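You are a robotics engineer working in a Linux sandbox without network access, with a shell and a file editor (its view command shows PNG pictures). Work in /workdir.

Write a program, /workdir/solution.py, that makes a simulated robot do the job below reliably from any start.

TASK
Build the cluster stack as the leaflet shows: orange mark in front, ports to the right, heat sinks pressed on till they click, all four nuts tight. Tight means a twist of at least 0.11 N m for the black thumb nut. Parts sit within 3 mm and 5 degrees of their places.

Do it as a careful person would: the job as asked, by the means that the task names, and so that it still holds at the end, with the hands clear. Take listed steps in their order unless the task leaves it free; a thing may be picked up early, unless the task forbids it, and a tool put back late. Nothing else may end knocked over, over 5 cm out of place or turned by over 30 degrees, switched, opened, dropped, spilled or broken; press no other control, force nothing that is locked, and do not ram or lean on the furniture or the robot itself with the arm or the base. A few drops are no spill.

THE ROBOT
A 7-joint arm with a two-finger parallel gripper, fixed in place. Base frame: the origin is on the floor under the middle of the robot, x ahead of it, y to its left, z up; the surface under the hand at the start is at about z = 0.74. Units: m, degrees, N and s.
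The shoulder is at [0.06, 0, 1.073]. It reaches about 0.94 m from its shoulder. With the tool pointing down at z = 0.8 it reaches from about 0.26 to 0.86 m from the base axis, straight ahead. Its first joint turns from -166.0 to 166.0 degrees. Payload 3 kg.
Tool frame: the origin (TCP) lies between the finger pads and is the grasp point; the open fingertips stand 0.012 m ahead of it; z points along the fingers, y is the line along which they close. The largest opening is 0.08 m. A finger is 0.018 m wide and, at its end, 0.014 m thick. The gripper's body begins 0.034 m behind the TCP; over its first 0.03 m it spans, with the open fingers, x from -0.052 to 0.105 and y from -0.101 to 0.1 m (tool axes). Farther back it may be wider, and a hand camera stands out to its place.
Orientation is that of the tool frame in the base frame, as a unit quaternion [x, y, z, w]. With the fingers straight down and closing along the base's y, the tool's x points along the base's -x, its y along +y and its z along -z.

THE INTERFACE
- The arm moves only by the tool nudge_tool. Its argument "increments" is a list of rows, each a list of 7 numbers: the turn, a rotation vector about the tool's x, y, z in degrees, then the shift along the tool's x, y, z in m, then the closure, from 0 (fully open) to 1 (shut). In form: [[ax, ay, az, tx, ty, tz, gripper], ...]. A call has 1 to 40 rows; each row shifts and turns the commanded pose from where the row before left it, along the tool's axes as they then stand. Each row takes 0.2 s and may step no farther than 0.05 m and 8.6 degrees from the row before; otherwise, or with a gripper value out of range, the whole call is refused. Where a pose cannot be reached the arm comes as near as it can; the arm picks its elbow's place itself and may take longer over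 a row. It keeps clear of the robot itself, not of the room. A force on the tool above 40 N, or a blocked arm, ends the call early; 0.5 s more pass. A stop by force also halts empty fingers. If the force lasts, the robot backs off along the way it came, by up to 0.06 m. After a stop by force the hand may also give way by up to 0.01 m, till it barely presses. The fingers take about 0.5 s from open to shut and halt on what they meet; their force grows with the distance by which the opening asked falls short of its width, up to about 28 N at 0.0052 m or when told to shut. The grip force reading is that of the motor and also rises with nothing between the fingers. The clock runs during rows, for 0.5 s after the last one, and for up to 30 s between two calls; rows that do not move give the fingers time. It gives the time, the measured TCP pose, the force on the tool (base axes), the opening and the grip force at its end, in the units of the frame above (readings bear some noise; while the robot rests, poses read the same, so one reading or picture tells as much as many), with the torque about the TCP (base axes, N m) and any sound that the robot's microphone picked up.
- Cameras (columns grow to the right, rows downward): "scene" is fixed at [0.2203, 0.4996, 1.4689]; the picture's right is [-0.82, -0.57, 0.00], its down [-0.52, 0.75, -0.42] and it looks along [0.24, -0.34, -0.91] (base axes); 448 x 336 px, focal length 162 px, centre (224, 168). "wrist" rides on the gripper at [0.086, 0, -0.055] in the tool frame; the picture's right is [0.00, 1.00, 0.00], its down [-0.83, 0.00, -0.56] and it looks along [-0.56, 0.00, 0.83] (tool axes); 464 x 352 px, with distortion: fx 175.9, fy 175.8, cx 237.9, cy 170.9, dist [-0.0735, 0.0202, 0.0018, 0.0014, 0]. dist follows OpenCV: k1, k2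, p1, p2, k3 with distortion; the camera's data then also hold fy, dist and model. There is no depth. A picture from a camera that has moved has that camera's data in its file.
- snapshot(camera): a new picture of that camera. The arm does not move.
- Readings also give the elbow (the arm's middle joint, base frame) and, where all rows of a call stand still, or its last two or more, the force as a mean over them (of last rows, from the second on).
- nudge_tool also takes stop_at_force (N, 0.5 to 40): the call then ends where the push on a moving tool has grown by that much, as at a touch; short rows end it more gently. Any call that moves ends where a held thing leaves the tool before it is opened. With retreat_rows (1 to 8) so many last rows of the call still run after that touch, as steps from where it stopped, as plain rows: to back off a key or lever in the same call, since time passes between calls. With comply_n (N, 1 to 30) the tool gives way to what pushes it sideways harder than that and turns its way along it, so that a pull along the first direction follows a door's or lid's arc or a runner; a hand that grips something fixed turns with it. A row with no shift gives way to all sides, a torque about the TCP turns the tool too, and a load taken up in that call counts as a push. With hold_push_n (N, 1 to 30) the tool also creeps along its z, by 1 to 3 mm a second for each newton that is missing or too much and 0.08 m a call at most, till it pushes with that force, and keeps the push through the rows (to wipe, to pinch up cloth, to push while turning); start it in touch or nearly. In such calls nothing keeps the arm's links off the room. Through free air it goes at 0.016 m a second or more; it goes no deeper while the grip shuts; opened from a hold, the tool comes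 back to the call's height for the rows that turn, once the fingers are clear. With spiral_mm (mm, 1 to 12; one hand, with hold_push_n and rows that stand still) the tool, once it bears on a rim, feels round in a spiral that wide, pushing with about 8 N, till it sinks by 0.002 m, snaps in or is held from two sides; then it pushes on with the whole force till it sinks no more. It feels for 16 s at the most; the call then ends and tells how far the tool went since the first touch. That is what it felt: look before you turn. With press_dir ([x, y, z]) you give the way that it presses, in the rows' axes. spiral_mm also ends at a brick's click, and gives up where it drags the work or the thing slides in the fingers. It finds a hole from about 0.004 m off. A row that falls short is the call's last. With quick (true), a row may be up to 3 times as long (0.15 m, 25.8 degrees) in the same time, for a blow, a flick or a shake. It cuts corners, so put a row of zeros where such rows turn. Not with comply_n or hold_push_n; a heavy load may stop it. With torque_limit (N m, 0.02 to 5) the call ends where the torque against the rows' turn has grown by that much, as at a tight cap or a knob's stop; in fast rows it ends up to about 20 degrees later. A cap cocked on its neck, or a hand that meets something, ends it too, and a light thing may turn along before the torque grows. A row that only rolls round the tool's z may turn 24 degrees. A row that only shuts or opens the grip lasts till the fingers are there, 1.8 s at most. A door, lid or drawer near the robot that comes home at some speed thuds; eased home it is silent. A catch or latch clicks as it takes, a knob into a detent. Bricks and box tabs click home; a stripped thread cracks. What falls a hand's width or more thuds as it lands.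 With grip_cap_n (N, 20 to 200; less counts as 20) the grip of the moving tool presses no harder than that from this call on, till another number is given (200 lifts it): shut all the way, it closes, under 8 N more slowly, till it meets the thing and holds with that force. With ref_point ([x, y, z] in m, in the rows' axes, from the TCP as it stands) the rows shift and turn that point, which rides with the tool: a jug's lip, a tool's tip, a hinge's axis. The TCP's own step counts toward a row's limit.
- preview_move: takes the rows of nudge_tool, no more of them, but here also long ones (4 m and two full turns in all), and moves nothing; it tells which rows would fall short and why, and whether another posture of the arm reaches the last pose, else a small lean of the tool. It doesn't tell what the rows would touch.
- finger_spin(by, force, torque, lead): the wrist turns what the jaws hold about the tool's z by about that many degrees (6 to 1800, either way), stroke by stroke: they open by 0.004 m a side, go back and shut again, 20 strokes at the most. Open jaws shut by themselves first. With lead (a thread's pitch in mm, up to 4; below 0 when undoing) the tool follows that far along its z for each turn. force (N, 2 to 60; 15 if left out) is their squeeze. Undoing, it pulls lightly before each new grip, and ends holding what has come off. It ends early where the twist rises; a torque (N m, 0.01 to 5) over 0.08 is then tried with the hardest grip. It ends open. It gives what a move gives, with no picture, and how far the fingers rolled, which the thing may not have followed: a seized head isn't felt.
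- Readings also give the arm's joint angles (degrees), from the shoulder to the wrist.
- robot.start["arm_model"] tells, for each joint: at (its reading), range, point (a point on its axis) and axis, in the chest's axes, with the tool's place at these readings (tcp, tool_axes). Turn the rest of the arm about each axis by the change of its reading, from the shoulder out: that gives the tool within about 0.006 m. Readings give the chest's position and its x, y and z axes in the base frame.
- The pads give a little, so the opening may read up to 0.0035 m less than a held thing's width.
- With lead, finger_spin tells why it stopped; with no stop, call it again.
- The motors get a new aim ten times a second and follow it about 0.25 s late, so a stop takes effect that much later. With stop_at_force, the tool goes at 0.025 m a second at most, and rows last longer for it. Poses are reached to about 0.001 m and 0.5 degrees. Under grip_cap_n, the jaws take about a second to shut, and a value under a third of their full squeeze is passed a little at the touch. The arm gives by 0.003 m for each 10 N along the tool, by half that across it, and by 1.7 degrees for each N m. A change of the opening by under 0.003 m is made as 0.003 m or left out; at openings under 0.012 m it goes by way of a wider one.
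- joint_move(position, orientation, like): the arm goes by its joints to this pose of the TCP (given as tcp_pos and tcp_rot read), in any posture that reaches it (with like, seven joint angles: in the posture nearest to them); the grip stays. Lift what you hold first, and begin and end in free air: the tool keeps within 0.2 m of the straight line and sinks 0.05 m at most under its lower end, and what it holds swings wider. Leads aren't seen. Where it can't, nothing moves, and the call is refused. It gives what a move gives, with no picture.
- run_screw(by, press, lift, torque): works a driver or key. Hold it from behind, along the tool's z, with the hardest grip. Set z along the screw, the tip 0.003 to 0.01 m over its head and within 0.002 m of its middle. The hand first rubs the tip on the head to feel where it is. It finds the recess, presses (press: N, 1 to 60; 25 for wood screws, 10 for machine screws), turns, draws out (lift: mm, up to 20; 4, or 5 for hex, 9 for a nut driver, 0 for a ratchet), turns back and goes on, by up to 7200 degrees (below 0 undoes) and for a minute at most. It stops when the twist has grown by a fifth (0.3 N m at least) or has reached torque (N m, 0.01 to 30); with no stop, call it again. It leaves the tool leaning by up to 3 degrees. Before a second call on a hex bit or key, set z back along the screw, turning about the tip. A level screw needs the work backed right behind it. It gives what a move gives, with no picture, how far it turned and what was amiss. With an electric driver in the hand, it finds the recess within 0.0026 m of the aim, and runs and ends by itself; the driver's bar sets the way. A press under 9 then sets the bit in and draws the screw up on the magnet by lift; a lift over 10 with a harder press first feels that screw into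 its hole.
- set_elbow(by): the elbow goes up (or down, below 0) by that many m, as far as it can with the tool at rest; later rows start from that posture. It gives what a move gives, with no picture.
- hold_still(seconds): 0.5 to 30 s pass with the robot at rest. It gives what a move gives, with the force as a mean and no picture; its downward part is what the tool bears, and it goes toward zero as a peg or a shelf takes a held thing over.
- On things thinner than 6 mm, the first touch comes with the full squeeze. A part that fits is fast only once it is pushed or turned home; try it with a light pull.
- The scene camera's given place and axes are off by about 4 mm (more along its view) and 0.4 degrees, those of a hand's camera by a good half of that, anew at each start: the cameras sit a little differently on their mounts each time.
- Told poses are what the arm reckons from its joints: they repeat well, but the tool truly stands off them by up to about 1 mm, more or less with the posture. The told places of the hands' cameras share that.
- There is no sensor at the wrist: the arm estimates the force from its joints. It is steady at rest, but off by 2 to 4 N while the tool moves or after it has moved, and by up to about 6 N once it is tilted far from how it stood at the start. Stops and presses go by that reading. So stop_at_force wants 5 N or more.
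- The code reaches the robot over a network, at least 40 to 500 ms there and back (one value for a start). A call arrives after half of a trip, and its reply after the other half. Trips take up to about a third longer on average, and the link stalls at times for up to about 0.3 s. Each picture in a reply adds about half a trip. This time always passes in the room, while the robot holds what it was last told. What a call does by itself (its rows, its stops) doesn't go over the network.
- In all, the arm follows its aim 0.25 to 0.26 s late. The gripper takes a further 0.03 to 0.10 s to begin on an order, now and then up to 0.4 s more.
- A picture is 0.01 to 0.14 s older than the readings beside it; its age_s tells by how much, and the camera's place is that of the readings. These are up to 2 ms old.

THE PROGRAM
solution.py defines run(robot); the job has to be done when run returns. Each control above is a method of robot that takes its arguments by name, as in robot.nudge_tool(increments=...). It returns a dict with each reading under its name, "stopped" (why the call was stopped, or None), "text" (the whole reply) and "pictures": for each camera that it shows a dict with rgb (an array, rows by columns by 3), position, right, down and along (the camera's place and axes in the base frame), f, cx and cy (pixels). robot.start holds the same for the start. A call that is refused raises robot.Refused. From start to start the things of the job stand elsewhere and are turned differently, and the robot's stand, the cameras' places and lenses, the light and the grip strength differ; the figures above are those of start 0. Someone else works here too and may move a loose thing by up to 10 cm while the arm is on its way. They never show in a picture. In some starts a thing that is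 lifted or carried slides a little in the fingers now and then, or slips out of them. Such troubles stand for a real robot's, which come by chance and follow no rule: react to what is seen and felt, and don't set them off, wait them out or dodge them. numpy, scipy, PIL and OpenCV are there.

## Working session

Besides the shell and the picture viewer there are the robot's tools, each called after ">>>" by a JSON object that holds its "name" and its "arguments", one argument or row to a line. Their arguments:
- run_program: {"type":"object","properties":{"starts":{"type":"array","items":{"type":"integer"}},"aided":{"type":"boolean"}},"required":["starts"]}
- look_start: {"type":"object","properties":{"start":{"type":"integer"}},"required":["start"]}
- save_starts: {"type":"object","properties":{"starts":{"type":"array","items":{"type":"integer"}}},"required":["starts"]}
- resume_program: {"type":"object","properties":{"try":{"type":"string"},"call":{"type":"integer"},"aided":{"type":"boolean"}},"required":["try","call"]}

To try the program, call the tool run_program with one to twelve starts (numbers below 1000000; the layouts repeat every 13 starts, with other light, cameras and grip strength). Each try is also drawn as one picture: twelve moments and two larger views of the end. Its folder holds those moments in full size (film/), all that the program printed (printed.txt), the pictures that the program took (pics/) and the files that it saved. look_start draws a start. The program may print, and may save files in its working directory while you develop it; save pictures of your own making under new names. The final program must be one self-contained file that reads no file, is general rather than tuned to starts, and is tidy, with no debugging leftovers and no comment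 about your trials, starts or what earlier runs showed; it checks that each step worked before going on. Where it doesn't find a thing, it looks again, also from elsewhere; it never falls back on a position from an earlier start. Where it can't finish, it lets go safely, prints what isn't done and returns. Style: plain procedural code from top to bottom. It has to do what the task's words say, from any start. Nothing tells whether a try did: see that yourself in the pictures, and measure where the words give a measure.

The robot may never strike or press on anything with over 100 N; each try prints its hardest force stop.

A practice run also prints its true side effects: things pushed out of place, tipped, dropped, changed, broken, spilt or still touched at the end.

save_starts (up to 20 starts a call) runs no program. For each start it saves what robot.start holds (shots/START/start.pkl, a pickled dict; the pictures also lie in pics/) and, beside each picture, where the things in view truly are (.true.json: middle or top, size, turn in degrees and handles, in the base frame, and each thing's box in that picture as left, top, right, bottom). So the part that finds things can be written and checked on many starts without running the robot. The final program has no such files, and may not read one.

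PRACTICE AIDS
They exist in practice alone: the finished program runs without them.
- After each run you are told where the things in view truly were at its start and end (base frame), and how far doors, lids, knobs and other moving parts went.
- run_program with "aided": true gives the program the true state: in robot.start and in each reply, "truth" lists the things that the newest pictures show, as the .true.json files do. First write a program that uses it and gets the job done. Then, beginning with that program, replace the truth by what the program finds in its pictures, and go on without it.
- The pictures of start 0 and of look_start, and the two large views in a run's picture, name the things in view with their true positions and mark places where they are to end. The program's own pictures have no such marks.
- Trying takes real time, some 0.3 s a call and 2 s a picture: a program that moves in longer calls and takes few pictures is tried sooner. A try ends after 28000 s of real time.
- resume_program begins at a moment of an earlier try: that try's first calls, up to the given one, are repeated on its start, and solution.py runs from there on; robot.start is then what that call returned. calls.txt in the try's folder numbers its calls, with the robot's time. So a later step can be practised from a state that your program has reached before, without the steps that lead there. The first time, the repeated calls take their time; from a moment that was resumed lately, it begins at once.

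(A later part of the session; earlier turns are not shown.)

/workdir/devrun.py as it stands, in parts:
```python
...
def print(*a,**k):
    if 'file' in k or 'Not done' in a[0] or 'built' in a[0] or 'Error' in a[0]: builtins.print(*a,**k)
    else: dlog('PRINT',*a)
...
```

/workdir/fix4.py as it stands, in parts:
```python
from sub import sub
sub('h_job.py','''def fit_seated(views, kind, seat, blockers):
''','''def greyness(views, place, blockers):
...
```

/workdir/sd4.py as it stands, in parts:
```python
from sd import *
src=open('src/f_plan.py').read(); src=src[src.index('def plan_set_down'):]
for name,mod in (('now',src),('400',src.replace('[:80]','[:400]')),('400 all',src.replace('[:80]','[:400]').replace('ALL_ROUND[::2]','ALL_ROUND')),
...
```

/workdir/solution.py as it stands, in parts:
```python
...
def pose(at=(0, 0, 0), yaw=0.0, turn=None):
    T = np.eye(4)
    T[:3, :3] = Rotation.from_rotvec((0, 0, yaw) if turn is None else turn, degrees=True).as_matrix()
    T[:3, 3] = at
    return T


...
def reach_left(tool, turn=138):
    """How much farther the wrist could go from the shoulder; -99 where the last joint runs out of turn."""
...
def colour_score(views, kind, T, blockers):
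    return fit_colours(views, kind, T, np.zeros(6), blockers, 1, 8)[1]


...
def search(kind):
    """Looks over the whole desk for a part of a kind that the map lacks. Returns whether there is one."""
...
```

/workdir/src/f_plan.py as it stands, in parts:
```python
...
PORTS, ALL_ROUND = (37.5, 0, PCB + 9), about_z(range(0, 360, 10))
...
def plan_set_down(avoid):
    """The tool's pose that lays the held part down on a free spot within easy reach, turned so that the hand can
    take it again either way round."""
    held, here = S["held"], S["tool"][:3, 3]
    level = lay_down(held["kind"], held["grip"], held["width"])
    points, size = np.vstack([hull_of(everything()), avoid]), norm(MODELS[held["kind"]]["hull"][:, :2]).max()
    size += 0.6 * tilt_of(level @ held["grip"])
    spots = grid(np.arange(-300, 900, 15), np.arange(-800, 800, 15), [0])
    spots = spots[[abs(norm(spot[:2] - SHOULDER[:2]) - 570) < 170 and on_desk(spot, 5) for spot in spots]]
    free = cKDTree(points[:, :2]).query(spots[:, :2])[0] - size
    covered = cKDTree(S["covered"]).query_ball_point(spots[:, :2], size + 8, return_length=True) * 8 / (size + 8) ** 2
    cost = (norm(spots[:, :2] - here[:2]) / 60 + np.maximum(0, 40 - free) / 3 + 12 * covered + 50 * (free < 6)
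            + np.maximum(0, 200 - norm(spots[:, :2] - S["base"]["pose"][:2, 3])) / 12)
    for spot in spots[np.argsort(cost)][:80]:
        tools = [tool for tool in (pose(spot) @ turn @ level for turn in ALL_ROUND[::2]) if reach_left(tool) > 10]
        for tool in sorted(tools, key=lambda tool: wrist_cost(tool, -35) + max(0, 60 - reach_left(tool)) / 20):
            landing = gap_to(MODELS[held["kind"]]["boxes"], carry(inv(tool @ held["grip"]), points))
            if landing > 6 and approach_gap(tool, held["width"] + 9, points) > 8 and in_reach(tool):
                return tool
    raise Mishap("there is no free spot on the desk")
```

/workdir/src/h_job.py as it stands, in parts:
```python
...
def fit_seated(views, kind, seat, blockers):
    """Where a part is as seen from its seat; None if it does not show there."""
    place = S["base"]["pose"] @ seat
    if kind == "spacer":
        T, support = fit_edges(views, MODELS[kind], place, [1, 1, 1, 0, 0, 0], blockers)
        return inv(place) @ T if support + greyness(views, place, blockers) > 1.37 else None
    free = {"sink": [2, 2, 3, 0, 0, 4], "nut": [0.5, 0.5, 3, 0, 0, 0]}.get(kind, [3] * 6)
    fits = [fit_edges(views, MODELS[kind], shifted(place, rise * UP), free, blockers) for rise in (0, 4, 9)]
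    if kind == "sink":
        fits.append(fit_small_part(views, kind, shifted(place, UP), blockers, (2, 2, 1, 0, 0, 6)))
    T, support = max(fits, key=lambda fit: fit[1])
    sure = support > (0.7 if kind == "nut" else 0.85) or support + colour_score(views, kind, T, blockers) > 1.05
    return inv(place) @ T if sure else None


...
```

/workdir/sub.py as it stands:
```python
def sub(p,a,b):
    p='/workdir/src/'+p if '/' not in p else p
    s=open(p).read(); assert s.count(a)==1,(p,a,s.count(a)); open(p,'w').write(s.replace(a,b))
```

```bash
cd /workdir && python3 - <<'EOF'
from sub import sub
sub('f_plan.py',"""    for spot in spots[np.argsort(cost)][:80]:
        tools = [tool for tool in (pose(spot) @ turn @ level for turn in ALL_ROUND[::2]) if reach_left(tool) > 10]""",
"""    for spot in spots[np.argsort(cost)][:160]:
        tools = [tool for tool in (pose(spot) @ turn @ level for turn in ALL_ROUND) if reach_left(tool) > 10]""")
sub('h_job.py',"""    sure = support > (0.7 if kind == "nut" else 0.85) or support + colour_score(views, kind, T, blockers) > 1.05
""","""    by_edges, with_colours = (0.7, 0.85) if kind == "nut" else (0.85, 1.05)
    sure = support > by_edges or support + colour_score(views, kind, T, blockers) > with_colours
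""")
EOF
cat src/*.py > solution.py && python3 -c "import solution" && awk 'length>120' solution.py | wc -l; python3 - <<'EOF'
import ast,re
s=open('/workdir/solution.py').read(); t=ast.parse(s)
names=[n.name for n in t.body if isinstance(n,ast.FunctionDef)]+[x.id for n in t.body if isinstance(n,ast.Assign) for tt in n.targets for x in ast.walk(tt) if isinstance(x,ast.Name)]
print([n for n in names if len(re.findall(r'\b%s\b'%n,s))<2])
keys=set(re.findall(r'S\["(\w+)"\]',s)); print({k:s.count('S["%s"]'%k) for k in keys})
print([l for l in s.splitlines() if re.search(r'open\(|pickle|truth|imwrite|debug|TODO|start \d|trial',l)])
EOF
sed -n 1,60p solution.py; tail -32 solution.py
```

```text
0
['run']
{'loose': 20, 'opening': 12, 'base': 34, 'aim': 30, 'gain': 2, 'view': 2, 'mount': 3, 'held': 21, 'robot': 7, 'stack': 14, 'astray': 17, 'sink': 1, 'desk': 4, 'lens_shift': 5, 'closure': 4, 'reply': 7, 'covered': 2, 'tool': 34, 'nut': 2, 'mounts': 2, 'misses': 3, 'mishaps': 2, 'table': 28, 'heard': 4}
[]
"""Builds the cluster stack as the leaflet shows it.

The hand's camera finds the base and maps the loose parts. Each part is then looked at closely, picked up, measured
in the fingers, lowered onto its rods or chip, and checked on its seat. A part that has been moved or dropped is
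searched for and fetched again. Last, the stack is turned till its mark is in front, and each nut is tried for tight.
"""
import itertools

import cv2
import numpy as np
from scipy.spatial import cKDTree
from scipy.spatial.transform import Rotation

# Lengths are in mm and angles in degrees. A pose is a 4 x 4 matrix in the robot's base frame.

UP = np.array([0.0, 0.0, 1.0])
S = {}  # what the robot knows: its own state, the camera's calibration and the map of things


class Mishap(Exception):
    """A step did not work out."""


def need(condition, complaint):
    if not condition:
        raise Mishap(complaint)


# ---------------------------------------------------------------- geometry

def pose(at=(0, 0, 0), yaw=0.0, turn=None):
    T = np.eye(4)
    T[:3, :3] = Rotation.from_rotvec((0, 0, yaw) if turn is None else turn, degrees=True).as_matrix()
    T[:3, 3] = at
    return T


def inv(T):
    out = np.eye(4)
    out[:3, :3] = T[:3, :3].T
    out[:3, 3] = -T[:3, :3].T @ T[:3, 3]
    return out


def carry(T, points):
    return np.asarray(points, float) @ T[:3, :3].T + T[:3, 3]


def shifted(T, by):
    return pose(by) @ T


def turn_of(T):
    return Rotation.from_matrix(T[:3, :3]).as_rotvec(degrees=True)


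def yaw_of(T):
    return np.degrees(np.arctan2(T[1, 0], T[0, 0]))


    """Returns what is left undone."""
    steps = leaflet_steps()
    if not (keep_trying("base", 2, find_base) and keep_trying("survey", 3, survey, 330)):
        return ["the whole stack"]
    for number, (kind, seat) in enumerate(steps):
        if number < 3:
            keep_trying("making room", 3, make_room, steps)
        if not keep_trying(kind, 14, install, kind, seat):
            return [kind for kind, _ in steps[number:]]
        if kind == "sink" and not keep_trying(kind, 3, check_clipped, seat):
            return [kind for kind, _ in steps[number:]]
    undone = [] if keep_trying("turning", 3, turn_to_front) else ["orange mark in front"]
    return undone + ["tight nut" for _, seat in steps[-4:] if not keep_trying("tightening", 3, tighten, seat)]


def stand_clear():
    """What is still held is set down where the hand is. Then the hand rises."""
    if S["held"]:
        push((S["table"] - hull_of([held_thing(S["tool"])])[:, 2].min()) * UP, 2, 6)
        let_go()
    move(shifted(S["aim"], max(0, S["table"] + 220 - S["aim"][2, 3]) * UP))


def run(robot):
    S.update(robot=robot, closure=0.0, heard="", mounts=[], lens_shift=np.eye(4), table=740.0, desk=None,
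             base=None, stack=[], loose=[], held=None, astray=None, misses=[], mishaps=0)
    note(robot.start)
    S["aim"] = S["tool"]
    look()
    undone = build()
    keep_trying("standing clear", 2, stand_clear)
    print("Not done: " + ", ".join(undone) if undone else "The stack is built and its nuts are tight.")
```

```bash
cd /workdir && cp solution.py final_035.py
```

```text
(no output)
```

>>> {"name": "run_program", "arguments": {
  "starts": [224,225,226,227,228,229,230,231,232,233,234,235]
}}

```text
start 224: the program ran to its end; ended at 1659 s after 1023 calls; force stops 0; side effects: none; picture: runs/035_start224/film.png
truly, at the start (base frame, m): cluster base middle [0.726, 0.013, 0.781], turned 78.0 degrees; green node board middle [0.882, -0.201, 0.757], turned -74.0 degrees; white spacer middle [0.621, 0.233, 0.751], turned 29.0 degrees; white spacer middle [0.576, 0.048, 0.751], turned 153.0 degrees; white spacer middle [0.652, 0.255, 0.751], turned -105.0 degrees; white spacer middle [0.652, -0.096, 0.751], turned 60.0 degrees; blue node board middle [0.741, -0.166, 0.749], turned -113.0 degrees; white spacer middle [0.864, 0.216, 0.751], turned 139.0 degrees; white spacer middle [0.62, -0.11, 0.751], turned -155.0 degrees; white spacer middle [0.841, 0.183, 0.751], turned -75.0 degrees; white spacer middle [0.665, 0.15, 0.751], turned 107.0 degrees; vented cover middle [0.894, -0.045, 0.758], turned -79.0 degrees; clip-on heat sink middle [0.796, -0.113, 0.747], turned -120.0 degrees; clip-on heat sink middle [0.852, -0.249, 0.747], turned 103.0 degrees; black thumb nut middle [0.636, -0.033, 0.745], turned -93.0 degrees; black thumb nut middle [0.704, -0.134, 0.745], turned -15.0 degrees
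truly, at the end (base frame, m): cluster base middle [0.726, 0.013, 0.781], turned 78.0 degrees; green node board middle [0.726, 0.014, 0.771], turned 78.0 degrees; blue node board middle [0.727, 0.014, 0.794], turned 78.0 degrees; white spacer middle [0.756, 0.046, 0.774], turned 85.0 degrees; vented cover middle [0.937, -0.032, 0.75], turned -76.0 degrees; grey tray middle [0.775, 0.43, 0.752], turned -90.0 degrees; cluster leaflet middle [1.094, 0.09, 0.873], turned -94.0 degrees
truly, parts that move: kitchen scale tare button slides from 0 (shut) to 2 (open) mm: -0 at the start, -0 to -0 on the way, -0 at the end
cover: the fingers did not close on it
cover: it slipped out of the fingers
cover: it is not on its seat
cover: the hand can't get at it
cover: the hand can't get at it
cover: the hand can't get at it
cover: the hand can't get at it
cover: the hand can't get at it
cover: the hand can't get at it
cover: the hand can't get at it
cover: the hand can't get at it
cover: the hand can't get at it
cover: the hand can't get at it
cover: the hand can't get at it
Not done: cover, nut, nut, nut, nut

start 225: the program ran to its end; ended at 2160 s after 894 calls; force stops 0; side effects: none; picture: runs/035_start225/film.png
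truly, at the start (base frame, m): cluster base middle [0.663, 0.104, 0.781], turned -100.0 degrees; green node board middle [0.709, -0.189, 0.749], turned 173.0 degrees; white spacer middle [0.746, 0.152, 0.751], turned -53.0 degrees; white spacer middle [0.671, 0.212, 0.751], turned 170.0 degrees; white spacer middle [0.777, 0.025, 0.751], turned 135.0 degrees; white spacer middle [0.783, -0.052, 0.751], turned 106.0 degrees; blue node board middle [0.921, -0.096, 0.768], turned 65.0 degrees; white spacer middle [0.798, 0.079, 0.751], turned -179.0 degrees; white spacer middle [0.779, 0.12, 0.751], turned 172.0 degrees; white spacer middle [0.789, 0.16, 0.751], turned -28.0 degrees; white spacer middle [0.747, 0.255, 0.751], turned 152.0 degrees; vented cover middle [0.907, 0.013, 0.758], turned -81.0 degrees; clip-on heat sink middle [0.826, -0.041, 0.747], turned -165.0 degrees; clip-on heat sink middle [0.814, -0.179, 0.747], turned -127.0 degrees; black thumb nut middle [0.619, -0.004, 0.745], turned 109.0 degrees; black thumb nut middle [0.709, -0.008, 0.745], turned -72.0 degrees
truly, at the end (base frame, m): cluster base middle [0.659, 0.104, 0.781], turned -81.0 degrees; green node board middle [0.66, 0.104, 0.771], turned -81.0 degrees; white spacer middle [0.631, 0.14, 0.798], turned -4.0 degrees; white spacer middle [0.643, 0.062, 0.798], turned 124.0 degrees; blue node board middle [0.66, 0.104, 0.794], turned -81.0 degrees; white spacer middle [0.644, 0.063, 0.775], turned -171.0 degrees; vented cover middle [0.659, 0.105, 0.811], turned -81.0 degrees; clip-on heat sink middle [0.656, 0.112, 0.795], turned -171.0 degrees; black thumb nut middle [0.687, 0.069, 0.818], turned 110.0 degrees; black thumb nut middle [0.675, 0.146, 0.818], turned -96.0 degrees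; black thumb nut middle [0.631, 0.139, 0.818], turned -89.0 degrees; black thumb nut middle [0.643, 0.062, 0.818], turned -43.0 degrees; board rest middle [0.918, 0.014, 0.748], turned -81.0 degrees
truly, parts that move: kitchen scale tare button slides from 0 (shut) to 2 (open) mm: -0 at the start, -0 to -0 on the way, -0 at the end
spacer: it has been moved
cover: the fingers did not close on it
The stack is built and its nuts are tight.

start 226: the program ran to its end; ended at 2229 s after 863 calls; force stops 0; side effects: none; picture: runs/035_start226/film.png
truly, at the start (base frame, m): cluster base middle [0.667, 0.281, 0.781], turned 37.0 degrees; green node board middle [0.757, 0.132, 0.755], turned 38.0 degrees; white spacer middle [0.468, 0.517, 0.751], turned -49.0 degrees; white spacer middle [0.347, 0.424, 0.751], turned 99.0 degrees; white spacer middle [0.459, 0.327, 0.751], turned 4.0 degrees; white spacer middle [0.586, 0.398, 0.751], turned -152.0 degrees; blue node board middle [0.725, 0.453, 0.765], turned -50.0 degrees; white spacer middle [0.536, 0.485, 0.751], turned 145.0 degrees; white spacer middle [0.474, 0.405, 0.751], turned -1.0 degrees; white spacer middle [0.583, 0.331, 0.751], turned 39.0 degrees; vented cover middle [0.808, 0.355, 0.758], turned -50.0 degrees; clip-on heat sink middle [0.755, 0.24, 0.747], turned -34.0 degrees; clip-on heat sink middle [0.852, 0.216, 0.747], turned -72.0 degrees; grey tray middle [0.385, 0.64, 0.752], turned -45.0 degrees
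truly, at the end (base frame, m): cluster base middle [0.664, 0.282, 0.781], turned -62.0 degrees; green node board middle [0.664, 0.282, 0.771], turned -62.0 degrees; white spacer middle [0.663, 0.238, 0.798], turned -130.0 degrees; white spacer middle [0.663, 0.237, 0.775], turned 146.0 degrees; blue node board middle [0.665, 0.282, 0.794], turned -62.0 degrees; white spacer middle [0.626, 0.307, 0.798], turned 23.0 degrees; vented cover middle [0.664, 0.283, 0.811], turned 118.0 degrees; clip-on heat sink middle [0.659, 0.289, 0.795], turned 118.0 degrees; black thumb nut middle [0.626, 0.307, 0.818], turned -175.0 degrees; black thumb nut middle [0.702, 0.258, 0.818], turned -128.0 degrees; black thumb nut middle [0.665, 0.327, 0.818], turned -148.0 degrees; black thumb nut middle [0.663, 0.238, 0.818], turned -177.0 degrees; board rest middle [0.808, 0.355, 0.748], turned -50.0 degrees; cluster leaflet middle [0.924, 0.495, 0.873], turned -43.0 degrees
truly, parts that move: kitchen scale tare button slides from 0 (shut) to 2 (open) mm: -0 at the start, -0 to -0 on the way, -0 at the end
cover: it does not go on
The stack is built and its nuts are tight.

start 227: the program ran to its end; ended at 2020 s after 875 calls; force stops 0; side effects: none; picture: runs/035_start227/film.png
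truly, at the start (base frame, m): cluster base middle [0.397, 0.407, 0.781], turned 151.0 degrees; green node board middle [0.614, 0.416, 0.758], turned 87.0 degrees; white spacer middle [0.279, 0.332, 0.751], turned -114.0 degrees; white spacer middle [0.206, 0.605, 0.751], turned 36.0 degrees; white spacer middle [0.403, 0.502, 0.751], turned -138.0 degrees; blue node board middle [0.35, 0.627, 0.765], turned -142.0 degrees; white spacer middle [0.453, 0.546, 0.751], turned 121.0 degrees; white spacer middle [0.407, 0.537, 0.751], turned -27.0 degrees; white spacer middle [0.311, 0.504, 0.751], turned -77.0 degrees; white spacer middle [0.525, 0.57, 0.751], turned -52.0 degrees; vented cover middle [0.454, 0.618, 0.758], turned 1.0 degrees; clip-on heat sink middle [0.599, 0.553, 0.747], turned 11.0 degrees; clip-on heat sink middle [0.67, 0.537, 0.747], turned -147.0 degrees; grey tray middle [0.02, 0.525, 0.752], turned 0.0 degrees
truly, at the end (base frame, m): cluster base middle [0.394, 0.398, 0.781], turned -41.0 degrees; green node board middle [0.395, 0.398, 0.771], turned -41.0 degrees; white spacer middle [0.351, 0.406, 0.798], turned -179.0 degrees; blue node board middle [0.395, 0.396, 0.794], turned -41.0 degrees; white spacer middle [0.408, 0.355, 0.775], turned 121.0 degrees; white spacer middle [0.409, 0.356, 0.798], turned 127.0 degrees; vented cover middle [0.394, 0.398, 0.811], turned -41.0 degrees; clip-on heat sink middle [0.387, 0.401, 0.795], turned 49.0 degrees; black thumb nut middle [0.35, 0.407, 0.818], turned -171.0 degrees; black thumb nut middle [0.438, 0.388, 0.818], turned 157.0 degrees; black thumb nut middle [0.38, 0.44, 0.818], turned 143.0 degrees; black thumb nut middle [0.409, 0.355, 0.818], turned 74.0 degrees; board rest middle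 [0.454, 0.618, 0.748], turned 1.0 degrees
truly, parts that move: kitchen scale tare button slides from 0 (shut) to 2 (open) mm: -0 at the start, -0 to -0 on the way, -0 at the end
The stack is built and its nuts are tight.

start 228: the program ran to its end; ended at 1960 s after 819 calls; force stops 0; side effects: none; picture: runs/035_start228/film.png
truly, at the start (base frame, m): cluster base middle [0.415, 0.299, 0.781], turned 132.0 degrees; green node board middle [0.678, 0.279, 0.763], turned 31.0 degrees; white spacer middle [0.358, 0.441, 0.751], turned -74.0 degrees; white spacer middle [0.541, 0.476, 0.751], turned 17.0 degrees; white spacer middle [0.604, 0.402, 0.751], turned 32.0 degrees; white spacer middle [0.486, 0.441, 0.751], turned -68.0 degrees; blue node board middle [0.758, 0.398, 0.76], turned 126.0 degrees; white spacer middle [0.496, 0.503, 0.751], turned 6.0 degrees; white spacer middle [0.676, 0.509, 0.751], turned 11.0 degrees; white spacer middle [0.239, 0.525, 0.751], turned 110.0 degrees; white spacer middle [0.47, 0.374, 0.751], turned -25.0 degrees; vented cover middle [0.598, 0.508, 0.758], turned -41.0 degrees; clip-on heat sink middle [0.664, 0.289, 0.747], turned -36.0 degrees; clip-on heat sink middle [0.721, 0.248, 0.747], turned -36.0 degrees; black thumb nut middle [0.567, 0.31, 0.745], turned -59.0 degrees; black thumb nut middle [0.527, 0.206, 0.745], turned -35.0 degrees
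truly, at the end (base frame, m): cluster base middle [0.414, 0.292, 0.781], turned -52.0 degrees; green node board middle [0.414, 0.29, 0.771], turned -52.0 degrees; white spacer middle [0.372, 0.309, 0.798], turned 134.0 degrees; blue node board middle [0.414, 0.291, 0.794], turned -52.0 degrees; white spacer middle [0.421, 0.247, 0.798], turned 89.0 degrees; white spacer middle [0.42, 0.248, 0.775], turned -91.0 degrees; vented cover middle [0.414, 0.292, 0.811], turned 128.0 degrees; clip-on heat sink middle [0.407, 0.297, 0.795], turned 128.0 degrees; black thumb nut middle [0.407, 0.336, 0.818], turned 115.0 degrees; black thumb nut middle [0.455, 0.275, 0.818], turned -164.0 degrees; black thumb nut middle [0.421, 0.247, 0.818], turned 128.0 degrees; black thumb nut middle [0.372, 0.308, 0.818], turned 143.0 degrees; board rest middle [0.597, 0.508, 0.748], turned -41.0 degrees
truly, parts that move: kitchen scale tare button slides from 0 (shut) to 2 (open) mm: -0 at the start, -0 to -0 on the way, -0 at the end
The stack is built and its nuts are tight.

start 229: the program ran to its end; ended at 1873 s after 772 calls; force stops 0; side effects: none; picture: runs/035_start229/film.png
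truly, at the start (base frame, m): cluster base middle [0.493, 0.3, 0.781], turned -33.0 degrees; green node board middle [0.768, 0.222, 0.749], turned -125.0 degrees; white spacer middle [0.622, 0.152, 0.751], turned 108.0 degrees; white spacer middle [0.462, 0.208, 0.751], turned 154.0 degrees; white spacer middle [0.448, 0.421, 0.751], turned 164.0 degrees; white spacer middle [0.402, 0.371, 0.751], turned 146.0 degrees; blue node board middle [0.461, 0.573, 0.749], turned -121.0 degrees; white spacer middle [0.355, 0.524, 0.751], turned -116.0 degrees; white spacer middle [0.549, 0.548, 0.751], turned 104.0 degrees; white spacer middle [0.533, 0.168, 0.751], turned -174.0 degrees; white spacer middle [0.36, 0.425, 0.751], turned 50.0 degrees; vented cover middle [0.626, 0.407, 0.758], turned -45.0 degrees; clip-on heat sink middle [0.619, 0.236, 0.747], turned -36.0 degrees; clip-on heat sink middle [0.695, 0.189, 0.747], turned -59.0 degrees; black thumb nut middle [0.555, 0.134, 0.745], turned -105.0 degrees; black thumb nut middle [0.653, 0.209, 0.745], turned 86.0 degrees
truly, at the end (base frame, m): cluster base middle [0.486, 0.297, 0.781], turned -54.0 degrees; green node board middle [0.487, 0.296, 0.771], turned -54.0 degrees; white spacer middle [0.492, 0.252, 0.774], turned 127.0 degrees; blue node board middle [0.488, 0.296, 0.794], turned -54.0 degrees; white spacer middle [0.446, 0.315, 0.798], turned 162.0 degrees; white spacer middle [0.492, 0.252, 0.798], turned 69.0 degrees; vented cover middle [0.487, 0.297, 0.811], turned -54.0 degrees; clip-on heat sink middle [0.481, 0.302, 0.795], turned -54.0 degrees; black thumb nut middle [0.527, 0.279, 0.818], turned -133.0 degrees; black thumb nut middle [0.481, 0.341, 0.818], turned 74.0 degrees;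 black thumb nut middle [0.492, 0.253, 0.818], turned -134.0 degrees; black thumb nut middle [0.446, 0.315, 0.818], turned -42.0 degrees; board rest middle [0.626, 0.407, 0.748], turned -45.0 degrees; cluster leaflet middle [0.753, 0.56, 0.873], turned -54.0 degrees
truly, parts that move: kitchen scale tare button slides from 0 (shut) to 2 (open) mm: -0 at the start, -0 to -0 on the way, -0 at the end
The stack is built and its nuts are tight.

start 230: the program ran to its end; ended at 1341 s after 816 calls; force stops 0; side effects: none; picture: runs/035_start230/film.png
truly, at the start (base frame, m): cluster base middle [0.438, 0.512, 0.781], turned -115.0 degrees; green node board middle [0.6, 0.327, 0.754], turned 79.0 degrees; white spacer middle [0.354, 0.576, 0.751], turned -13.0 degrees; white spacer middle [0.282, 0.704, 0.751], turned -72.0 degrees; white spacer middle [0.636, 0.604, 0.751], turned 157.0 degrees; blue node board middle [0.446, 0.712, 0.765], turned -48.0 degrees; white spacer middle [0.222, 0.647, 0.751], turned 75.0 degrees; white spacer middle [0.559, 0.507, 0.751], turned 159.0 degrees; white spacer middle [0.25, 0.732, 0.751], turned 89.0 degrees; vented cover middle [0.533, 0.617, 0.758], turned -48.0 degrees; clip-on heat sink middle [0.543, 0.43, 0.747], turned -56.0 degrees; clip-on heat sink middle [0.637, 0.413, 0.747], turned -177.0 degrees; black thumb nut middle [0.457, 0.361, 0.745], turned -28.0 degrees; black thumb nut middle [0.494, 0.381, 0.745], turned -57.0 degrees; black thumb nut middle [0.465, 0.314, 0.745], turned -27.0 degrees; black thumb nut middle [0.581, 0.279, 0.746], turned -67.0 degrees
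truly, at the end (base frame, m): cluster base middle [0.438, 0.512, 0.781], turned -115.0 degrees; green node board middle [0.438, 0.511, 0.771], turned -115.0 degrees; white spacer middle [0.474, 0.538, 0.798], turned -176.0 degrees; blue node board middle [0.438, 0.511, 0.794], turned -115.0 degrees; white spacer middle [0.361, 0.592, 0.746], turned 171.0 degrees; white spacer middle [0.434, 0.557, 0.798], turned 126.0 degrees; white spacer middle [0.442, 0.468, 0.798], turned 71.0 degrees; vented cover middle [0.343, 0.654, 0.742], turned -150.0 degrees; clip-on heat sink middle [0.44, 0.52, 0.795], turned -115.0 degrees; black thumb nut middle [0.457, 0.361, 0.745], turned -28.0 degrees; black thumb nut middle [0.494, 0.381, 0.745], turned -57.0 degrees; black thumb nut middle [0.465, 0.314, 0.745], turned -27.0 degrees; black thumb nut middle [0.581, 0.278, 0.745], turned -67.0 degrees; board rest middle [0.533, 0.617, 0.748], turned -48.0 degrees; grey tray middle [0.173, 0.852, 0.752], turned -45.0 degrees; cluster leaflet middle [0.735, 0.735, 0.873], turned -37.0 degrees
truly, parts that move: charger lid turns from 0 (shut) to 110 (open) degrees: -0 at the start, -0 to -0 on the way, -0 at the end; kitchen scale tare button slides from 0 (shut) to 2 (open) mm: -0 at the start, -0 to -0 on the way, -0 at the end
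spacer: it slipped out of the fingers
spacer: it is not on its seat
spacer: the arm does not get where it is sent
spacer: the arm was stopped
spacer: the arm was stopped
spacer: the arm was stopped
spacer: the arm was stopped
spacer: the arm was stopped
spacer: the arm does not get where it is sent
spacer: the arm was stopped
spacer: the arm was stopped
spacer: the arm was stopped
spacer: the arm was stopped
spacer: the arm was stopped
spacer: the arm was stopped
spacer: the arm does not get where it is sent
spacer: the arm was stopped
spacer: the arm was stopped
spacer: the arm does not get where it is sent
spacer: the arm was stopped
Not done: spacer, cover, nut, nut, nut, nut

start 231: the program ran to its end; ended at 2304 s after 925 calls; force stops 0; side effects: none; picture: runs/035_start231/film.png
truly, at the start (base frame, m): cluster base middle [0.37, 0.413, 0.781], turned 107.0 degrees; green node board middle [0.707, 0.617, 0.757], turned -129.0 degrees; blue node board middle [0.268, 0.641, 0.762], turned 147.0 degrees; vented cover middle [0.443, 0.636, 0.758], turned 3.0 degrees; clip-on heat sink middle [0.629, 0.488, 0.747], turned 29.0 degrees; clip-on heat sink middle [0.676, 0.569, 0.747], turned 14.0 degrees; black thumb nut middle [0.513, 0.361, 0.745], turned 34.0 degrees; black thumb nut middle [0.667, 0.371, 0.745], turned 22.0 degrees; black thumb nut middle [0.626, 0.408, 0.745], turned 12.0 degrees
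truly, at the end (base frame, m): cluster base middle [0.36, 0.413, 0.781], turned -34.0 degrees; green node board middle [0.361, 0.412, 0.771], turned -34.0 degrees; white spacer middle [0.379, 0.373, 0.798], turned 135.0 degrees; white spacer middle [0.316, 0.417, 0.775], turned 67.0 degrees; blue node board middle [0.36, 0.413, 0.794], turned -34.0 degrees; white spacer middle [0.38, 0.373, 0.775], turned -4.0 degrees; white spacer middle [0.315, 0.417, 0.798], turned -38.0 degrees; vented cover middle [0.36, 0.413, 0.811], turned -35.0 degrees; clip-on heat sink middle [0.352, 0.416, 0.795], turned 146.0 degrees; black thumb nut middle [0.315, 0.417, 0.818], turned 149.0 degrees; black thumb nut middle [0.404, 0.409, 0.818], turned -83.0 degrees; black thumb nut middle [0.38, 0.373, 0.818], turned -99.0 degrees; black thumb nut middle [0.34, 0.453, 0.818], turned -129.0 degrees; board rest middle [0.443, 0.636, 0.748], turned 3.0 degrees; grey tray middle [0.02, 0.525, 0.752], turned 0.0 degrees
truly, parts that move: kitchen scale tare button slides from 0 (shut) to 2 (open) mm: -0 at the start, -0 to -0 on the way, -0 at the end
The stack is built and its nuts are tight.

start 232: the program ran to its end; ended at 2298 s after 886 calls; force stops 0; side effects: none; picture: runs/035_start232/film.png
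truly, at the start (base frame, m): cluster base middle [0.404, 0.556, 0.781], turned -47.0 degrees; green node board middle [0.636, 0.4, 0.76], turned -146.0 degrees; white spacer middle [0.356, 0.706, 0.751], turned -115.0 degrees; white spacer middle [0.436, 0.426, 0.751], turned -59.0 degrees; white spacer middle [0.368, 0.413, 0.751], turned -174.0 degrees; white spacer middle [0.505, 0.559, 0.751], turned -92.0 degrees; blue node board middle [0.275, 0.592, 0.749], turned -135.0 degrees; white spacer middle [0.485, 0.472, 0.751], turned 120.0 degrees; white spacer middle [0.19, 0.62, 0.751], turned 154.0 degrees; white spacer middle [0.373, 0.473, 0.751], turned 78.0 degrees; white spacer middle [0.131, 0.656, 0.751], turned 78.0 degrees; vented cover middle [0.531, 0.675, 0.758], turned -39.0 degrees; clip-on heat sink middle [0.487, 0.608, 0.747], turned -15.0 degrees; clip-on heat sink middle [0.614, 0.423, 0.747], turned -76.0 degrees; black thumb nut middle [0.554, 0.466, 0.745], turned -13.0 degrees; black thumb nut middle [0.406, 0.384, 0.745], turned -81.0 degrees
truly, at the end (base frame, m): cluster base middle [0.402, 0.554, 0.781], turned -33.0 degrees; green node board middle [0.404, 0.554, 0.771], turned -33.0 degrees; white spacer middle [0.422, 0.515, 0.798], turned -119.0 degrees; blue node board middle [0.403, 0.554, 0.794], turned -34.0 degrees; white spacer middle [0.423, 0.515, 0.775], turned 116.0 degrees; white spacer middle [0.358, 0.557, 0.798], turned 105.0 degrees; vented cover middle [0.403, 0.554, 0.811], turned -34.0 degrees; clip-on heat sink middle [0.395, 0.557, 0.795], turned -124.0 degrees; black thumb nut middle [0.447, 0.551, 0.818], turned -4.0 degrees; black thumb nut middle [0.382, 0.594, 0.818], turned -85.0 degrees; black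 thumb nut middle [0.358, 0.557, 0.818], turned 1.0 degrees; black thumb nut middle [0.423, 0.514, 0.818], turned 25.0 degrees; board rest middle [0.531, 0.675, 0.748], turned -39.0 degrees; cluster leaflet middle [0.612, 0.864, 0.873], turned -51.0 degrees
truly, parts that move: charger lid turns from 0 (shut) to 110 (open) degrees: -0 at the start, -0 to -0 on the way, -0 at the end; kitchen scale tare button slides from 0 (shut) to 2 (open) mm: -0 at the start, -0 to -0 on the way, -0 at the end; stapler arm turns from 0 (shut) to 9 (open) degrees: -0 at the start, -0 to -0 on the way, -0 at the end
The stack is built and its nuts are tight.

start 233: the program ran to its end; ended at 2207 s after 845 calls; force stops 0; side effects: none; picture: runs/035_start233/film.png
truly, at the start (base frame, m): cluster base middle [0.462, 0.484, 0.781], turned -63.0 degrees; green node board middle [0.684, 0.436, 0.769], turned 27.0 degrees; white spacer middle [0.388, 0.372, 0.751], turned 127.0 degrees; blue node board middle [0.34, 0.751, 0.752], turned -67.0 degrees; white spacer middle [0.358, 0.401, 0.751], turned 29.0 degrees; vented cover middle [0.506, 0.613, 0.758], turned -40.0 degrees; clip-on heat sink middle [0.539, 0.368, 0.747], turned -73.0 degrees; clip-on heat sink middle [0.675, 0.446, 0.747], turned -66.0 degrees; black thumb nut middle [0.561, 0.436, 0.745], turned 21.0 degrees; black thumb nut middle [0.487, 0.332, 0.745], turned 26.0 degrees; black thumb nut middle [0.627, 0.364, 0.745], turned -31.0 degrees; black thumb nut middle [0.413, 0.291, 0.745], turned -52.0 degrees; kitchen scale tare button middle [0.668, -0.18, 0.759], slid to -0.0 (shut 0.0, open 0.002)
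truly, at the end (base frame, m): cluster base middle [0.459, 0.481, 0.781], turned -42.0 degrees; green node board middle [0.459, 0.481, 0.771], turned -42.0 degrees; white spacer middle [0.473, 0.439, 0.798], turned 171.0 degrees; white spacer middle [0.415, 0.491, 0.798], turned 80.0 degrees; blue node board middle [0.46, 0.481, 0.794], turned -42.0 degrees; white spacer middle [0.473, 0.439, 0.775], turned -80.0 degrees; vented cover middle [0.459, 0.481, 0.811], turned -42.0 degrees; clip-on heat sink middle [0.452, 0.485, 0.795], turned -42.0 degrees; black thumb nut middle [0.444, 0.524, 0.818], turned -23.0 degrees; black thumb nut middle [0.415, 0.491, 0.818], turned 49.0 degrees; black thumb nut middle [0.473, 0.439, 0.818], turned -15.0 degrees; black thumb nut middle [0.502, 0.471, 0.818], turned -34.0 degrees; board rest middle [0.506, 0.613, 0.748], turned -40.0 degrees; cluster leaflet middle [0.592, 0.772, 0.873], turned -49.0 degrees
truly, parts that move: kitchen scale tare button slides from 0 (shut) to 2 (open) mm: -0 at the start, -0 to -0 on the way, -0 at the end; charger lid turns from 0 (shut) to 110 (open) degrees: -0 at the start, -0 to -0 on the way, -0 at the end
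nut: it slipped out of the fingers
nut: it is not on its seat
The stack is built and its nuts are tight.

start 234: the program ran to its end; ended at 1877 s after 804 calls; force stops 0; side effects: none; picture: runs/035_start234/film.png
truly, at the start (base frame, m): cluster base middle [0.344, 0.427, 0.781], turned 120.0 degrees; green node board middle [0.473, 0.31, 0.749], turned -74.0 degrees; white spacer middle [0.293, 0.634, 0.751], turned 78.0 degrees; white spacer middle [0.168, 0.523, 0.751], turned 51.0 degrees; white spacer middle [0.391, 0.565, 0.751], turned 43.0 degrees; white spacer middle [0.262, 0.742, 0.751], turned -74.0 degrees; blue node board middle [0.481, 0.644, 0.765], turned 133.0 degrees; white spacer middle [0.22, 0.511, 0.751], turned -76.0 degrees; white spacer middle [0.186, 0.586, 0.751], turned 39.0 degrees; white spacer middle [0.245, 0.665, 0.751], turned -21.0 degrees; white spacer middle [0.469, 0.522, 0.751], turned -88.0 degrees; vented cover middle [0.572, 0.569, 0.758], turned -45.0 degrees; clip-on heat sink middle [0.526, 0.398, 0.747], turned -125.0 degrees; clip-on heat sink middle [0.627, 0.423, 0.747], turned 119.0 degrees; black thumb nut middle [0.516, 0.475, 0.745], turned 66.0 degrees; black thumb nut middle [0.569, 0.371, 0.745], turned -71.0 degrees
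truly, at the end (base frame, m): cluster base middle [0.344, 0.42, 0.781], turned -33.0 degrees; green node board middle [0.344, 0.419, 0.771], turned -33.0 degrees; white spacer middle [0.365, 0.381, 0.798], turned 94.0 degrees; blue node board middle [0.345, 0.419, 0.794], turned -33.0 degrees; white spacer middle [0.299, 0.423, 0.798], turned -164.0 degrees; white spacer middle [0.365, 0.38, 0.775], turned 109.0 degrees; vented cover middle [0.345, 0.42, 0.811], turned 147.0 degrees; clip-on heat sink middle [0.336, 0.423, 0.795], turned -33.0 degrees; black thumb nut middle [0.365, 0.381, 0.818], turned -91.0 degrees; black thumb nut middle [0.323, 0.46, 0.818], turned 153.0 degrees; black thumb nut middle [0.389, 0.418, 0.818], turned 157.0 degrees; black thumb nut middle [0.3, 0.423, 0.818], turned -164.0 degrees; board rest middle [0.572, 0.569, 0.748], turned -45.0 degrees
truly, parts that move: kitchen scale tare button slides from 0 (shut) to 2 (open) mm: -0 at the start, -0 to -0 on the way, -0 at the end; charger lid turns from 0 (shut) to 110 (open) degrees: -0 at the start, -0 to -0 on the way, -0 at the end
sink: it is not to be seen where it was
The stack is built and its nuts are tight.

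start 235: the program ran to its end; ended at 3003 s after 1135 calls; force stops 0; side effects: none; picture: runs/035_start235/film.png
truly, at the start (base frame, m): cluster base middle [0.425, 0.535, 0.781], turned 131.0 degrees; green node board middle [0.605, 0.424, 0.764], turned 73.0 degrees; white spacer middle [0.256, 0.684, 0.751], turned 19.0 degrees; white spacer middle [0.225, 0.624, 0.751], turned -88.0 degrees; white spacer middle [0.186, 0.534, 0.751], turned 63.0 degrees; white spacer middle [0.358, 0.453, 0.751], turned -173.0 degrees; blue node board middle [0.239, 0.761, 0.749], turned 45.0 degrees; white spacer middle [0.108, 0.627, 0.751], turned 49.0 degrees; white spacer middle [0.218, 0.468, 0.751], turned 161.0 degrees; white spacer middle [0.288, 0.499, 0.751], turned 4.0 degrees; white spacer middle [0.258, 0.574, 0.751], turned -49.0 degrees; vented cover middle [0.524, 0.575, 0.758], turned -41.0 degrees; clip-on heat sink middle [0.559, 0.395, 0.747], turned 96.0 degrees; clip-on heat sink middle [0.617, 0.36, 0.747], turned 155.0 degrees; black thumb nut middle [0.393, 0.424, 0.745], turned -21.0 degrees; black thumb nut middle [0.358, 0.35, 0.745], turned -55.0 degrees
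truly, at the end (base frame, m): cluster base middle [0.425, 0.529, 0.781], turned -34.0 degrees; green node board middle [0.425, 0.529, 0.771], turned -35.0 degrees; white spacer middle [0.38, 0.533, 0.798], turned -96.0 degrees; blue node board middle [0.426, 0.529, 0.794], turned -34.0 degrees; white spacer middle [0.444, 0.489, 0.798], turned -156.0 degrees; white spacer middle [0.38, 0.533, 0.775], turned 30.0 degrees; white spacer middle [0.444, 0.489, 0.775], turned 126.0 degrees; vented cover middle [0.424, 0.529, 0.811], turned 145.0 degrees; clip-on heat sink middle [0.417, 0.532, 0.795], turned -34.0 degrees; black thumb nut middle [0.469, 0.525, 0.818], turned 151.0 degrees; black thumb nut middle [0.38, 0.533, 0.818], turned 135.0 degrees; black thumb nut middle [0.405, 0.569, 0.818], turned 11.0 degrees; black thumb nut middle [0.445, 0.489, 0.818], turned 137.0 degrees; board rest middle [0.524, 0.575, 0.748], turned -41.0 degrees; cluster leaflet middle [0.601, 0.747, 0.873], turned -52.0 degrees
truly, parts that move: kitchen scale tare button slides from 0 (shut) to 2 (open) mm: -0 at the start, -0 to -0 on the way, -0 at the end; charger lid turns from 0 (shut) to 110 (open) degrees: -0 at the start, -0 to -0 on the way, -0 at the end
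green: it lies badly in the hand
green: it slipped out of the fingers
green: it is not on its seat
spacer: it slipped out of the fingers
spacer: it is not on its seat
spacer: it slipped out of the fingers
spacer: it is not on its seat
cover: it does not go on
nut: it slipped out of the fingers
nut: it is not on its seat
The stack is built and its nuts are tight.
```

```bash
cd /workdir && cmp solution.py final_035.py; cat src/c_motion.py; cat src/d_room.py
```

```text
# ---------------------------------------------------------------- moving the arm

SHOULDER = np.array([60.0, 0.0, 1073.0])
FINGERS_DOWN = pose(turn=(0, 180, 0))


def tool_pose(at, yaw, lean=(0, 0, 0)):
    """Fingers down with the camera looking toward yaw, then leant by a rotation vector."""
    return pose(at, turn=lean) @ pose(yaw=yaw) @ FINGERS_DOWN


def bearing(at):
    return np.degrees(np.arctan2(at[1] - SHOULDER[1], at[0] - SHOULDER[0]))


def tool_angles(T):
    """The yaw, counted within the turn that the wrist allows at this place, and the lean."""
    axis = np.cross(-UP, T[:3, 2])
    lean = unit(axis) * np.degrees(np.arctan2(norm(axis), -T[2, 2]))
    middle = bearing(T[:3, 3]) + 45
    return middle + wrap(yaw_of(pose(turn=-lean) @ T @ FINGERS_DOWN) - middle), lean


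def note(reply):
    S["reply"] = reply
    S["tool"] = pose(1000 * np.array(reply["tcp_pos"]),
                     turn=Rotation.from_quat(reply["tcp_rot"]).as_rotvec(degrees=True))
    S["opening"] = 1000 * reply["width"]
    S["heard"] += str(reply.get("heard", ""))
    return reply


def rows_for(path):
    steps = [inv(a) @ b for a, b in zip([S["aim"], *path], path)]
    return [[*map(float, turn_of(step)), *map(float, step[:3, 3] / 1000), S["closure"]] for step in steps]


def follow(path, opening=None, rest=0, **options):
    """Runs through a list of tool poses. Returns whether the arm got to the last one."""
    if opening is not None:
        S["closure"] = float(np.clip(1 - opening / 80, 0, 1))
    path = list(path) + [path[-1]] * rest
    for first in range(0, len(path), 40):
        reply = note(S["robot"].nudge_tool(increments=rows_for(path[first:first + 40]), **options))
        halted = reply["stopped"] or "out of reach" in reply["text"]
        S["aim"] = S["tool"] if halted else path[first:first + 40][-1]
        if S["held"] and S["opening"] < max(S["held"]["width"] - 5, 0.2):
            S["astray"] = give_up_hold()
            raise Mishap("it slipped out of the fingers")
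        if halted:
            return False
    return True


def new_thing(kind, T, score=2.0, stray=False):
    """A stray is a part that may lie anyhow and on anything."""
    return {"kind": kind, "pose": T, "score": score, "stray": stray, "failures": 0}


def give_up_hold():
    """The part that was held, at the place where it left the hand."""
    held, S["held"] = S["held"], None
    return new_thing(held["kind"], S["tool"] @ held["grip"], stray=True)


def line(start, goal, step=40.0, turn=8.0):
    (yaw0, lean0), (yaw1, lean1) = tool_angles(start), tool_angles(goal)
    way = goal[:3, 3] - start[:3, 3]
    count = int(np.ceil(max(1e-6, norm(way) / step, (abs(yaw1 - yaw0) + norm(lean1 - lean0)) / turn)))
    return [tool_pose(start[:3, 3] + t * way, yaw0 + t * (yaw1 - yaw0), lean0 + t * (lean1 - lean0))
            for t in np.arange(1, count + 1) / count]


def move(*goals, step=40.0, **options):
    path = [S["aim"]]
    for goal in goals:
        path += line(path[-1], goal, step)
    return follow(path[1:], **options)


def look():
    """A picture from the hand. Its camera's place is also the finest reading of the tool's pose."""
    view = make_view(S["robot"].snapshot(camera="wrist")["pictures"]["wrist"], S["tool"], S["opening"])
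    S["mounts"].append(inv(S["tool"]) @ view["told"])
    mounts = np.array(S["mounts"])
    mount = pose(mounts[:, :3, 3].mean(0), turn=Rotation.from_matrix(mounts[:, :3, :3]).mean().as_rotvec(degrees=True))
    S["mount"], view["tool"] = mount, view["told"] @ inv(mount)
    S["tool"], S["view"] = view["tool"], view
    view["held"] = held_blockers(view["tool"])
    return view


def held_blockers(tool):
    held = S["held"]
    return [(tool @ held["grip"], MODELS[held["kind"]]["boxes"] + [[-3.5], [3.5]])] if held else []


def correct(goal, within, share):
    """Returns whether the tool is at the goal. If not, it mends the aim, by way of a rise: the arm skips tiny steps."""
    miss = np.array([*(goal[:3, 3] - S["tool"][:3, 3]), *turn_of(goal @ inv(S["tool"]))])
    if norm(miss[:2]) < within and abs(miss[2]) < 0.9 and norm(miss[3:]) < 0.5:
        return True
    need(norm(miss[:3]) < 25 and norm(miss[3:]) < 18, "the arm does not get where it is sent")
    aim = nudged(S["aim"], share * miss)
    need(move(shifted(aim, 2.5 * UP), aim), "the arm was stopped")
    return False


def settle(goal, within):
    """Brings the tool exactly to a pose. Returns the picture from there."""
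    for share in (1, 0.7, 0.7):
        view = look()
        if correct(goal, within, share):
            return view
    return look()


def push(way, step, enough=np.inf):
    """Moves straight on till something resists, and a little harder if more than enough is left. Returns the rest."""
    end, direction, left = S["tool"][:3, 3] + way, unit(way), norm(way)
    for force in (7, 10):
        if move(shifted(S["aim"], left * direction), step=step, stop_at_force=force):
            return 0.0
        left = max(0.0, (end - S["tool"][:3, 3]) @ direction)
        if left <= enough:
            break
    return left


def set_fingers(opening):
    follow([S["aim"]], opening=opening)


# ---------------------------------------------------------------- keeping clear and in reach

BODY = np.array([box(-18, 18, -104, 104, -300, -33), box(-33, 33, -104, 104, -300, -57),
                 box(-54, 0, -21, 21, -300, -44), box(0, 106, -28, 28, -300, -57),
                 box(68, 106, -24, 24, -300, -36), box(-60, 60, -60, 60, -300, -110)], float)
CORNERS = grid((0, 1), (0, 1), (0, 1))


def hand_boxes(opening):
    fingers = finger_boxes(opening)
    fingers[:, 0, 2] = -36
    return np.concatenate([fingers, BODY])


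def gap_to(boxes, points):
    """The least distance between points and boxes; below 0 where a point is inside."""
    beyond = np.maximum(boxes[:, 0] - points[:, None], points[:, None] - boxes[:, 1])
    deepest = np.min(np.maximum(np.maximum(beyond[..., 0], beyond[..., 1]), beyond[..., 2]), initial=99.0)
    return deepest if deepest < 0 else np.sqrt(np.min(np.maximum(beyond, 0) ** 2 @ np.ones(3), initial=1e4))


def clearance(tool, opening, points):
    """The least gap between the hand and points, as far as it is under 15."""
    x, y, z = (local := carry(inv(tool), points)).T
    fingers = (np.abs(x) < 26) & (np.abs(y) < opening / 2 + 42) & (z < 27)
    body = (np.abs(x - 23) < 98) & (np.abs(y) < 119) & (z < -18)
    return min(gap_to(hand_boxes(opening)[:6], local[fingers]), gap_to(BODY, local[body]), 15)


def corners_of(boxes):
    return boxes[:, :1] + CORNERS * (boxes[:, 1:] - boxes[:, :1])


def over_table(tool, opening):
    """How far the hand's lowest corner is above the table."""
    return carry(tool, corners_of(hand_boxes(opening)))[..., 2].min() - S["table"]


def reach_left(tool, turn=138):
    """How much farther the wrist could go from the shoulder; -99 where the last joint runs out of turn."""
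    if abs(tool_angles(tool)[0] - bearing(tool[:3, 3]) - 45) > turn:
        return -99.0
    way = tool[:3, 3] - 207 * tool[:3, 2] - SHOULDER
    along = way @ tool[:3, 2]
    return 717 - np.hypot(along, norm(way - along * tool[:3, 2]) - 88)


def in_reach(tool):
    """Whether the arm can take a pose; where the hand leans far, the arm itself is asked."""
    if lean_of(tool) < 15:
        return True
    return "short by" not in S["robot"].preview_move(increments=rows_for(line(S["aim"], tool, 80, 20)))["text"]


def stack_things():
    base = S["base"]
    return [base, *({"kind": kind, "pose": base["pose"] @ seat} for kind, seat in S["stack"])] if base else []


def everything(but=None):
    return [thing for thing in S["loose"] + stack_things() if thing is not but]


def hull_of(things):
    return np.vstack([np.zeros((0, 3)), *(carry(thing["pose"], MODELS[thing["kind"]]["hull"]) for thing in things)])


def held_thing(tool):
    return new_thing(S["held"]["kind"], tool @ S["held"]["grip"])


def forget(things):
    S["loose"] = [thing for thing in S["loose"] if not any(thing is other for other in things)]


def room(tool, points):
    """The least gap round the hand and what it holds."""
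    points = points[points[:, 2] > tool[2, 3] - 130]
    gap = min(clearance(tool, S["opening"], points), over_table(tool, S["opening"]))
    for T, boxes in held_blockers(tool):
        near = points[norm(points - T[:3, 3]) < 90]
        gap = min(gap, gap_to(boxes, carry(inv(T), near)), carry(T, corners_of(boxes))[..., 2].min() - S["table"])
    return gap


def outward(at):
    return unit(np.array([at[0] - SHOULDER[0], at[1] - SHOULDER[1], 0.0]))


def clear_height(tool, least, points):
    return next((z for z in np.arange(least, 1110, 8) if room(shifted(tool, (z - tool[2, 3]) * UP), points) > 10), 1e4)


def crossing(corners, least, points):
    """Poses along the corners, each raised till it is clear, with ramps before and behind."""
    across = [corners[0], *(T for a, b in zip(corners, corners[1:]) for T in line(a, b, 13, 4))]
    heights = np.array([clear_height(T, least, points) for T in across])
    heights[[0, -1]] = np.maximum(heights[[0, -1]], (corners[0][2, 3], corners[-1][2, 3]))
    apart = np.abs(np.subtract.outer(range(len(across)), range(len(across))))
    heights = np.max(heights - 15 * np.maximum(apart - 2, 0), axis=1)
    return [shifted(T, (z - T[2, 3]) * UP) for T, z in zip(across, heights)]


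def unwind_wrist():
    """After a far lean the wrist may come back the wrong way round. High over the desk its joints set it right."""
    at = S["tool"][:3, 3]
    rise = max(0, S["table"] + 230 - at[2])
    move(nudged(S["aim"], np.array([0, 0, rise, *(rise / 8 * np.cross(outward(at), UP))])), step=15)
    goal = tool_pose(at_bearing(bearing(at), 500, S["table"] + 300), bearing(at))
    note(S["robot"].joint_move(position=(goal[:3, 3] / 1000).tolist(), like=[float(bearing(at)), -10, 0, 130, 0, 60, 0],
                               orientation=Rotation.from_matrix(goal[:3, :3]).as_quat().tolist()))
    S["aim"] = S["tool"]


def go(goal):
    """Rises as far as it must, crosses over and comes straight down to the goal. A held part is carried low."""
    if abs(S["reply"]["joint angles"][4]) > 100:
        unwind_wrist()
    points, start = hull_of(everything()), S["aim"]
    least = max(start[2, 3], goal[2, 3])
    if S["held"]:
        least = start[2, 3] + S["table"] + 34 - hull_of([held_thing(start)])[:, 2].min()
    across, reach = None, -60
    for back in (0, 80, 200):
        inner = [shifted(T, -back * outward(T[:3, 3])) for T in (start, goal)] if back else []
        way = crossing([start, *inner, goal], least, points)
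        if (left := min(reach_left(T, 180) for T in way)) > reach + 1:
            across, reach = way, left
        if reach > -1:
            break
    need(across, "there is no clear way")
    path = [*line(start, across[0], 25), *across[::2], across[-1], *line(across[-1], goal, 25)]
    if not follow(path):
        near = norm((goal - S["tool"])[:3, 3]) < 40 and abs(S["reply"]["joint angles"][4]) < 155
        need(near and not S["reply"]["stopped"], "the arm was stopped on its way")


def viewpoint(target, radius, turn, height):
    """A clear pose, about height above the target and turned by turn, from which the camera sees round it."""
    things, out = everything(), outward(target)
    points, sights = hull_of(things), ring(*target, radius, 12)[:, :3]
    blockers = blockers_of([thing for thing in things if 50 < norm(thing["pose"][:2, 3] - target[:2]) < 200])
    choices = sorted(grid((0, 20, 40, 65, 100), (0, 30, 60, 100, 150), (0, 14, 28), (0, 35)), key=lambda c: c.sum())
    for share in (0.8, 0.4):
        for rise, back, lean, beyond in choices:
            T = tool_pose(target + (height + rise) * UP - back * out, bearing(target) + turn, lean * np.cross(out, UP))
            T = T @ pose((-beyond, 0, 0))
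            view = dict(S["view"], tool=T, told=T @ S["mount"], held=held_blockers(T), opening=S["opening"])
            reached = reach_left(T) > 6 and norm(T[:2, 3]) > 270
            if reached and in_sight(view, sights, blockers).mean() > share and room(T, points) > 14:
                return T
    return None


def look_round(target, radius, height):
    """Pictures of a place from three sides, the nearest first. After each mishap they are other sides."""
    turns = np.array([-65, 20, 105]) + (0, 25, -15, 45)[S["mishaps"] % 4]
    now, views = tool_angles(S["aim"])[0] - bearing(S["aim"][:3, 3]), []
    for turn in turns if abs(turns[0] - now) < abs(turns[-1] - now) else turns[::-1]:
        T = viewpoint(target, radius, turn, height)
        if T is not None:
            go(T)
            if abs(S["reply"]["joint angles"][2]) > 25:
                note(S["robot"].set_elbow(by=0.3))
            views.append(look())
    need(views, "there is no place to look from")
    return views
```

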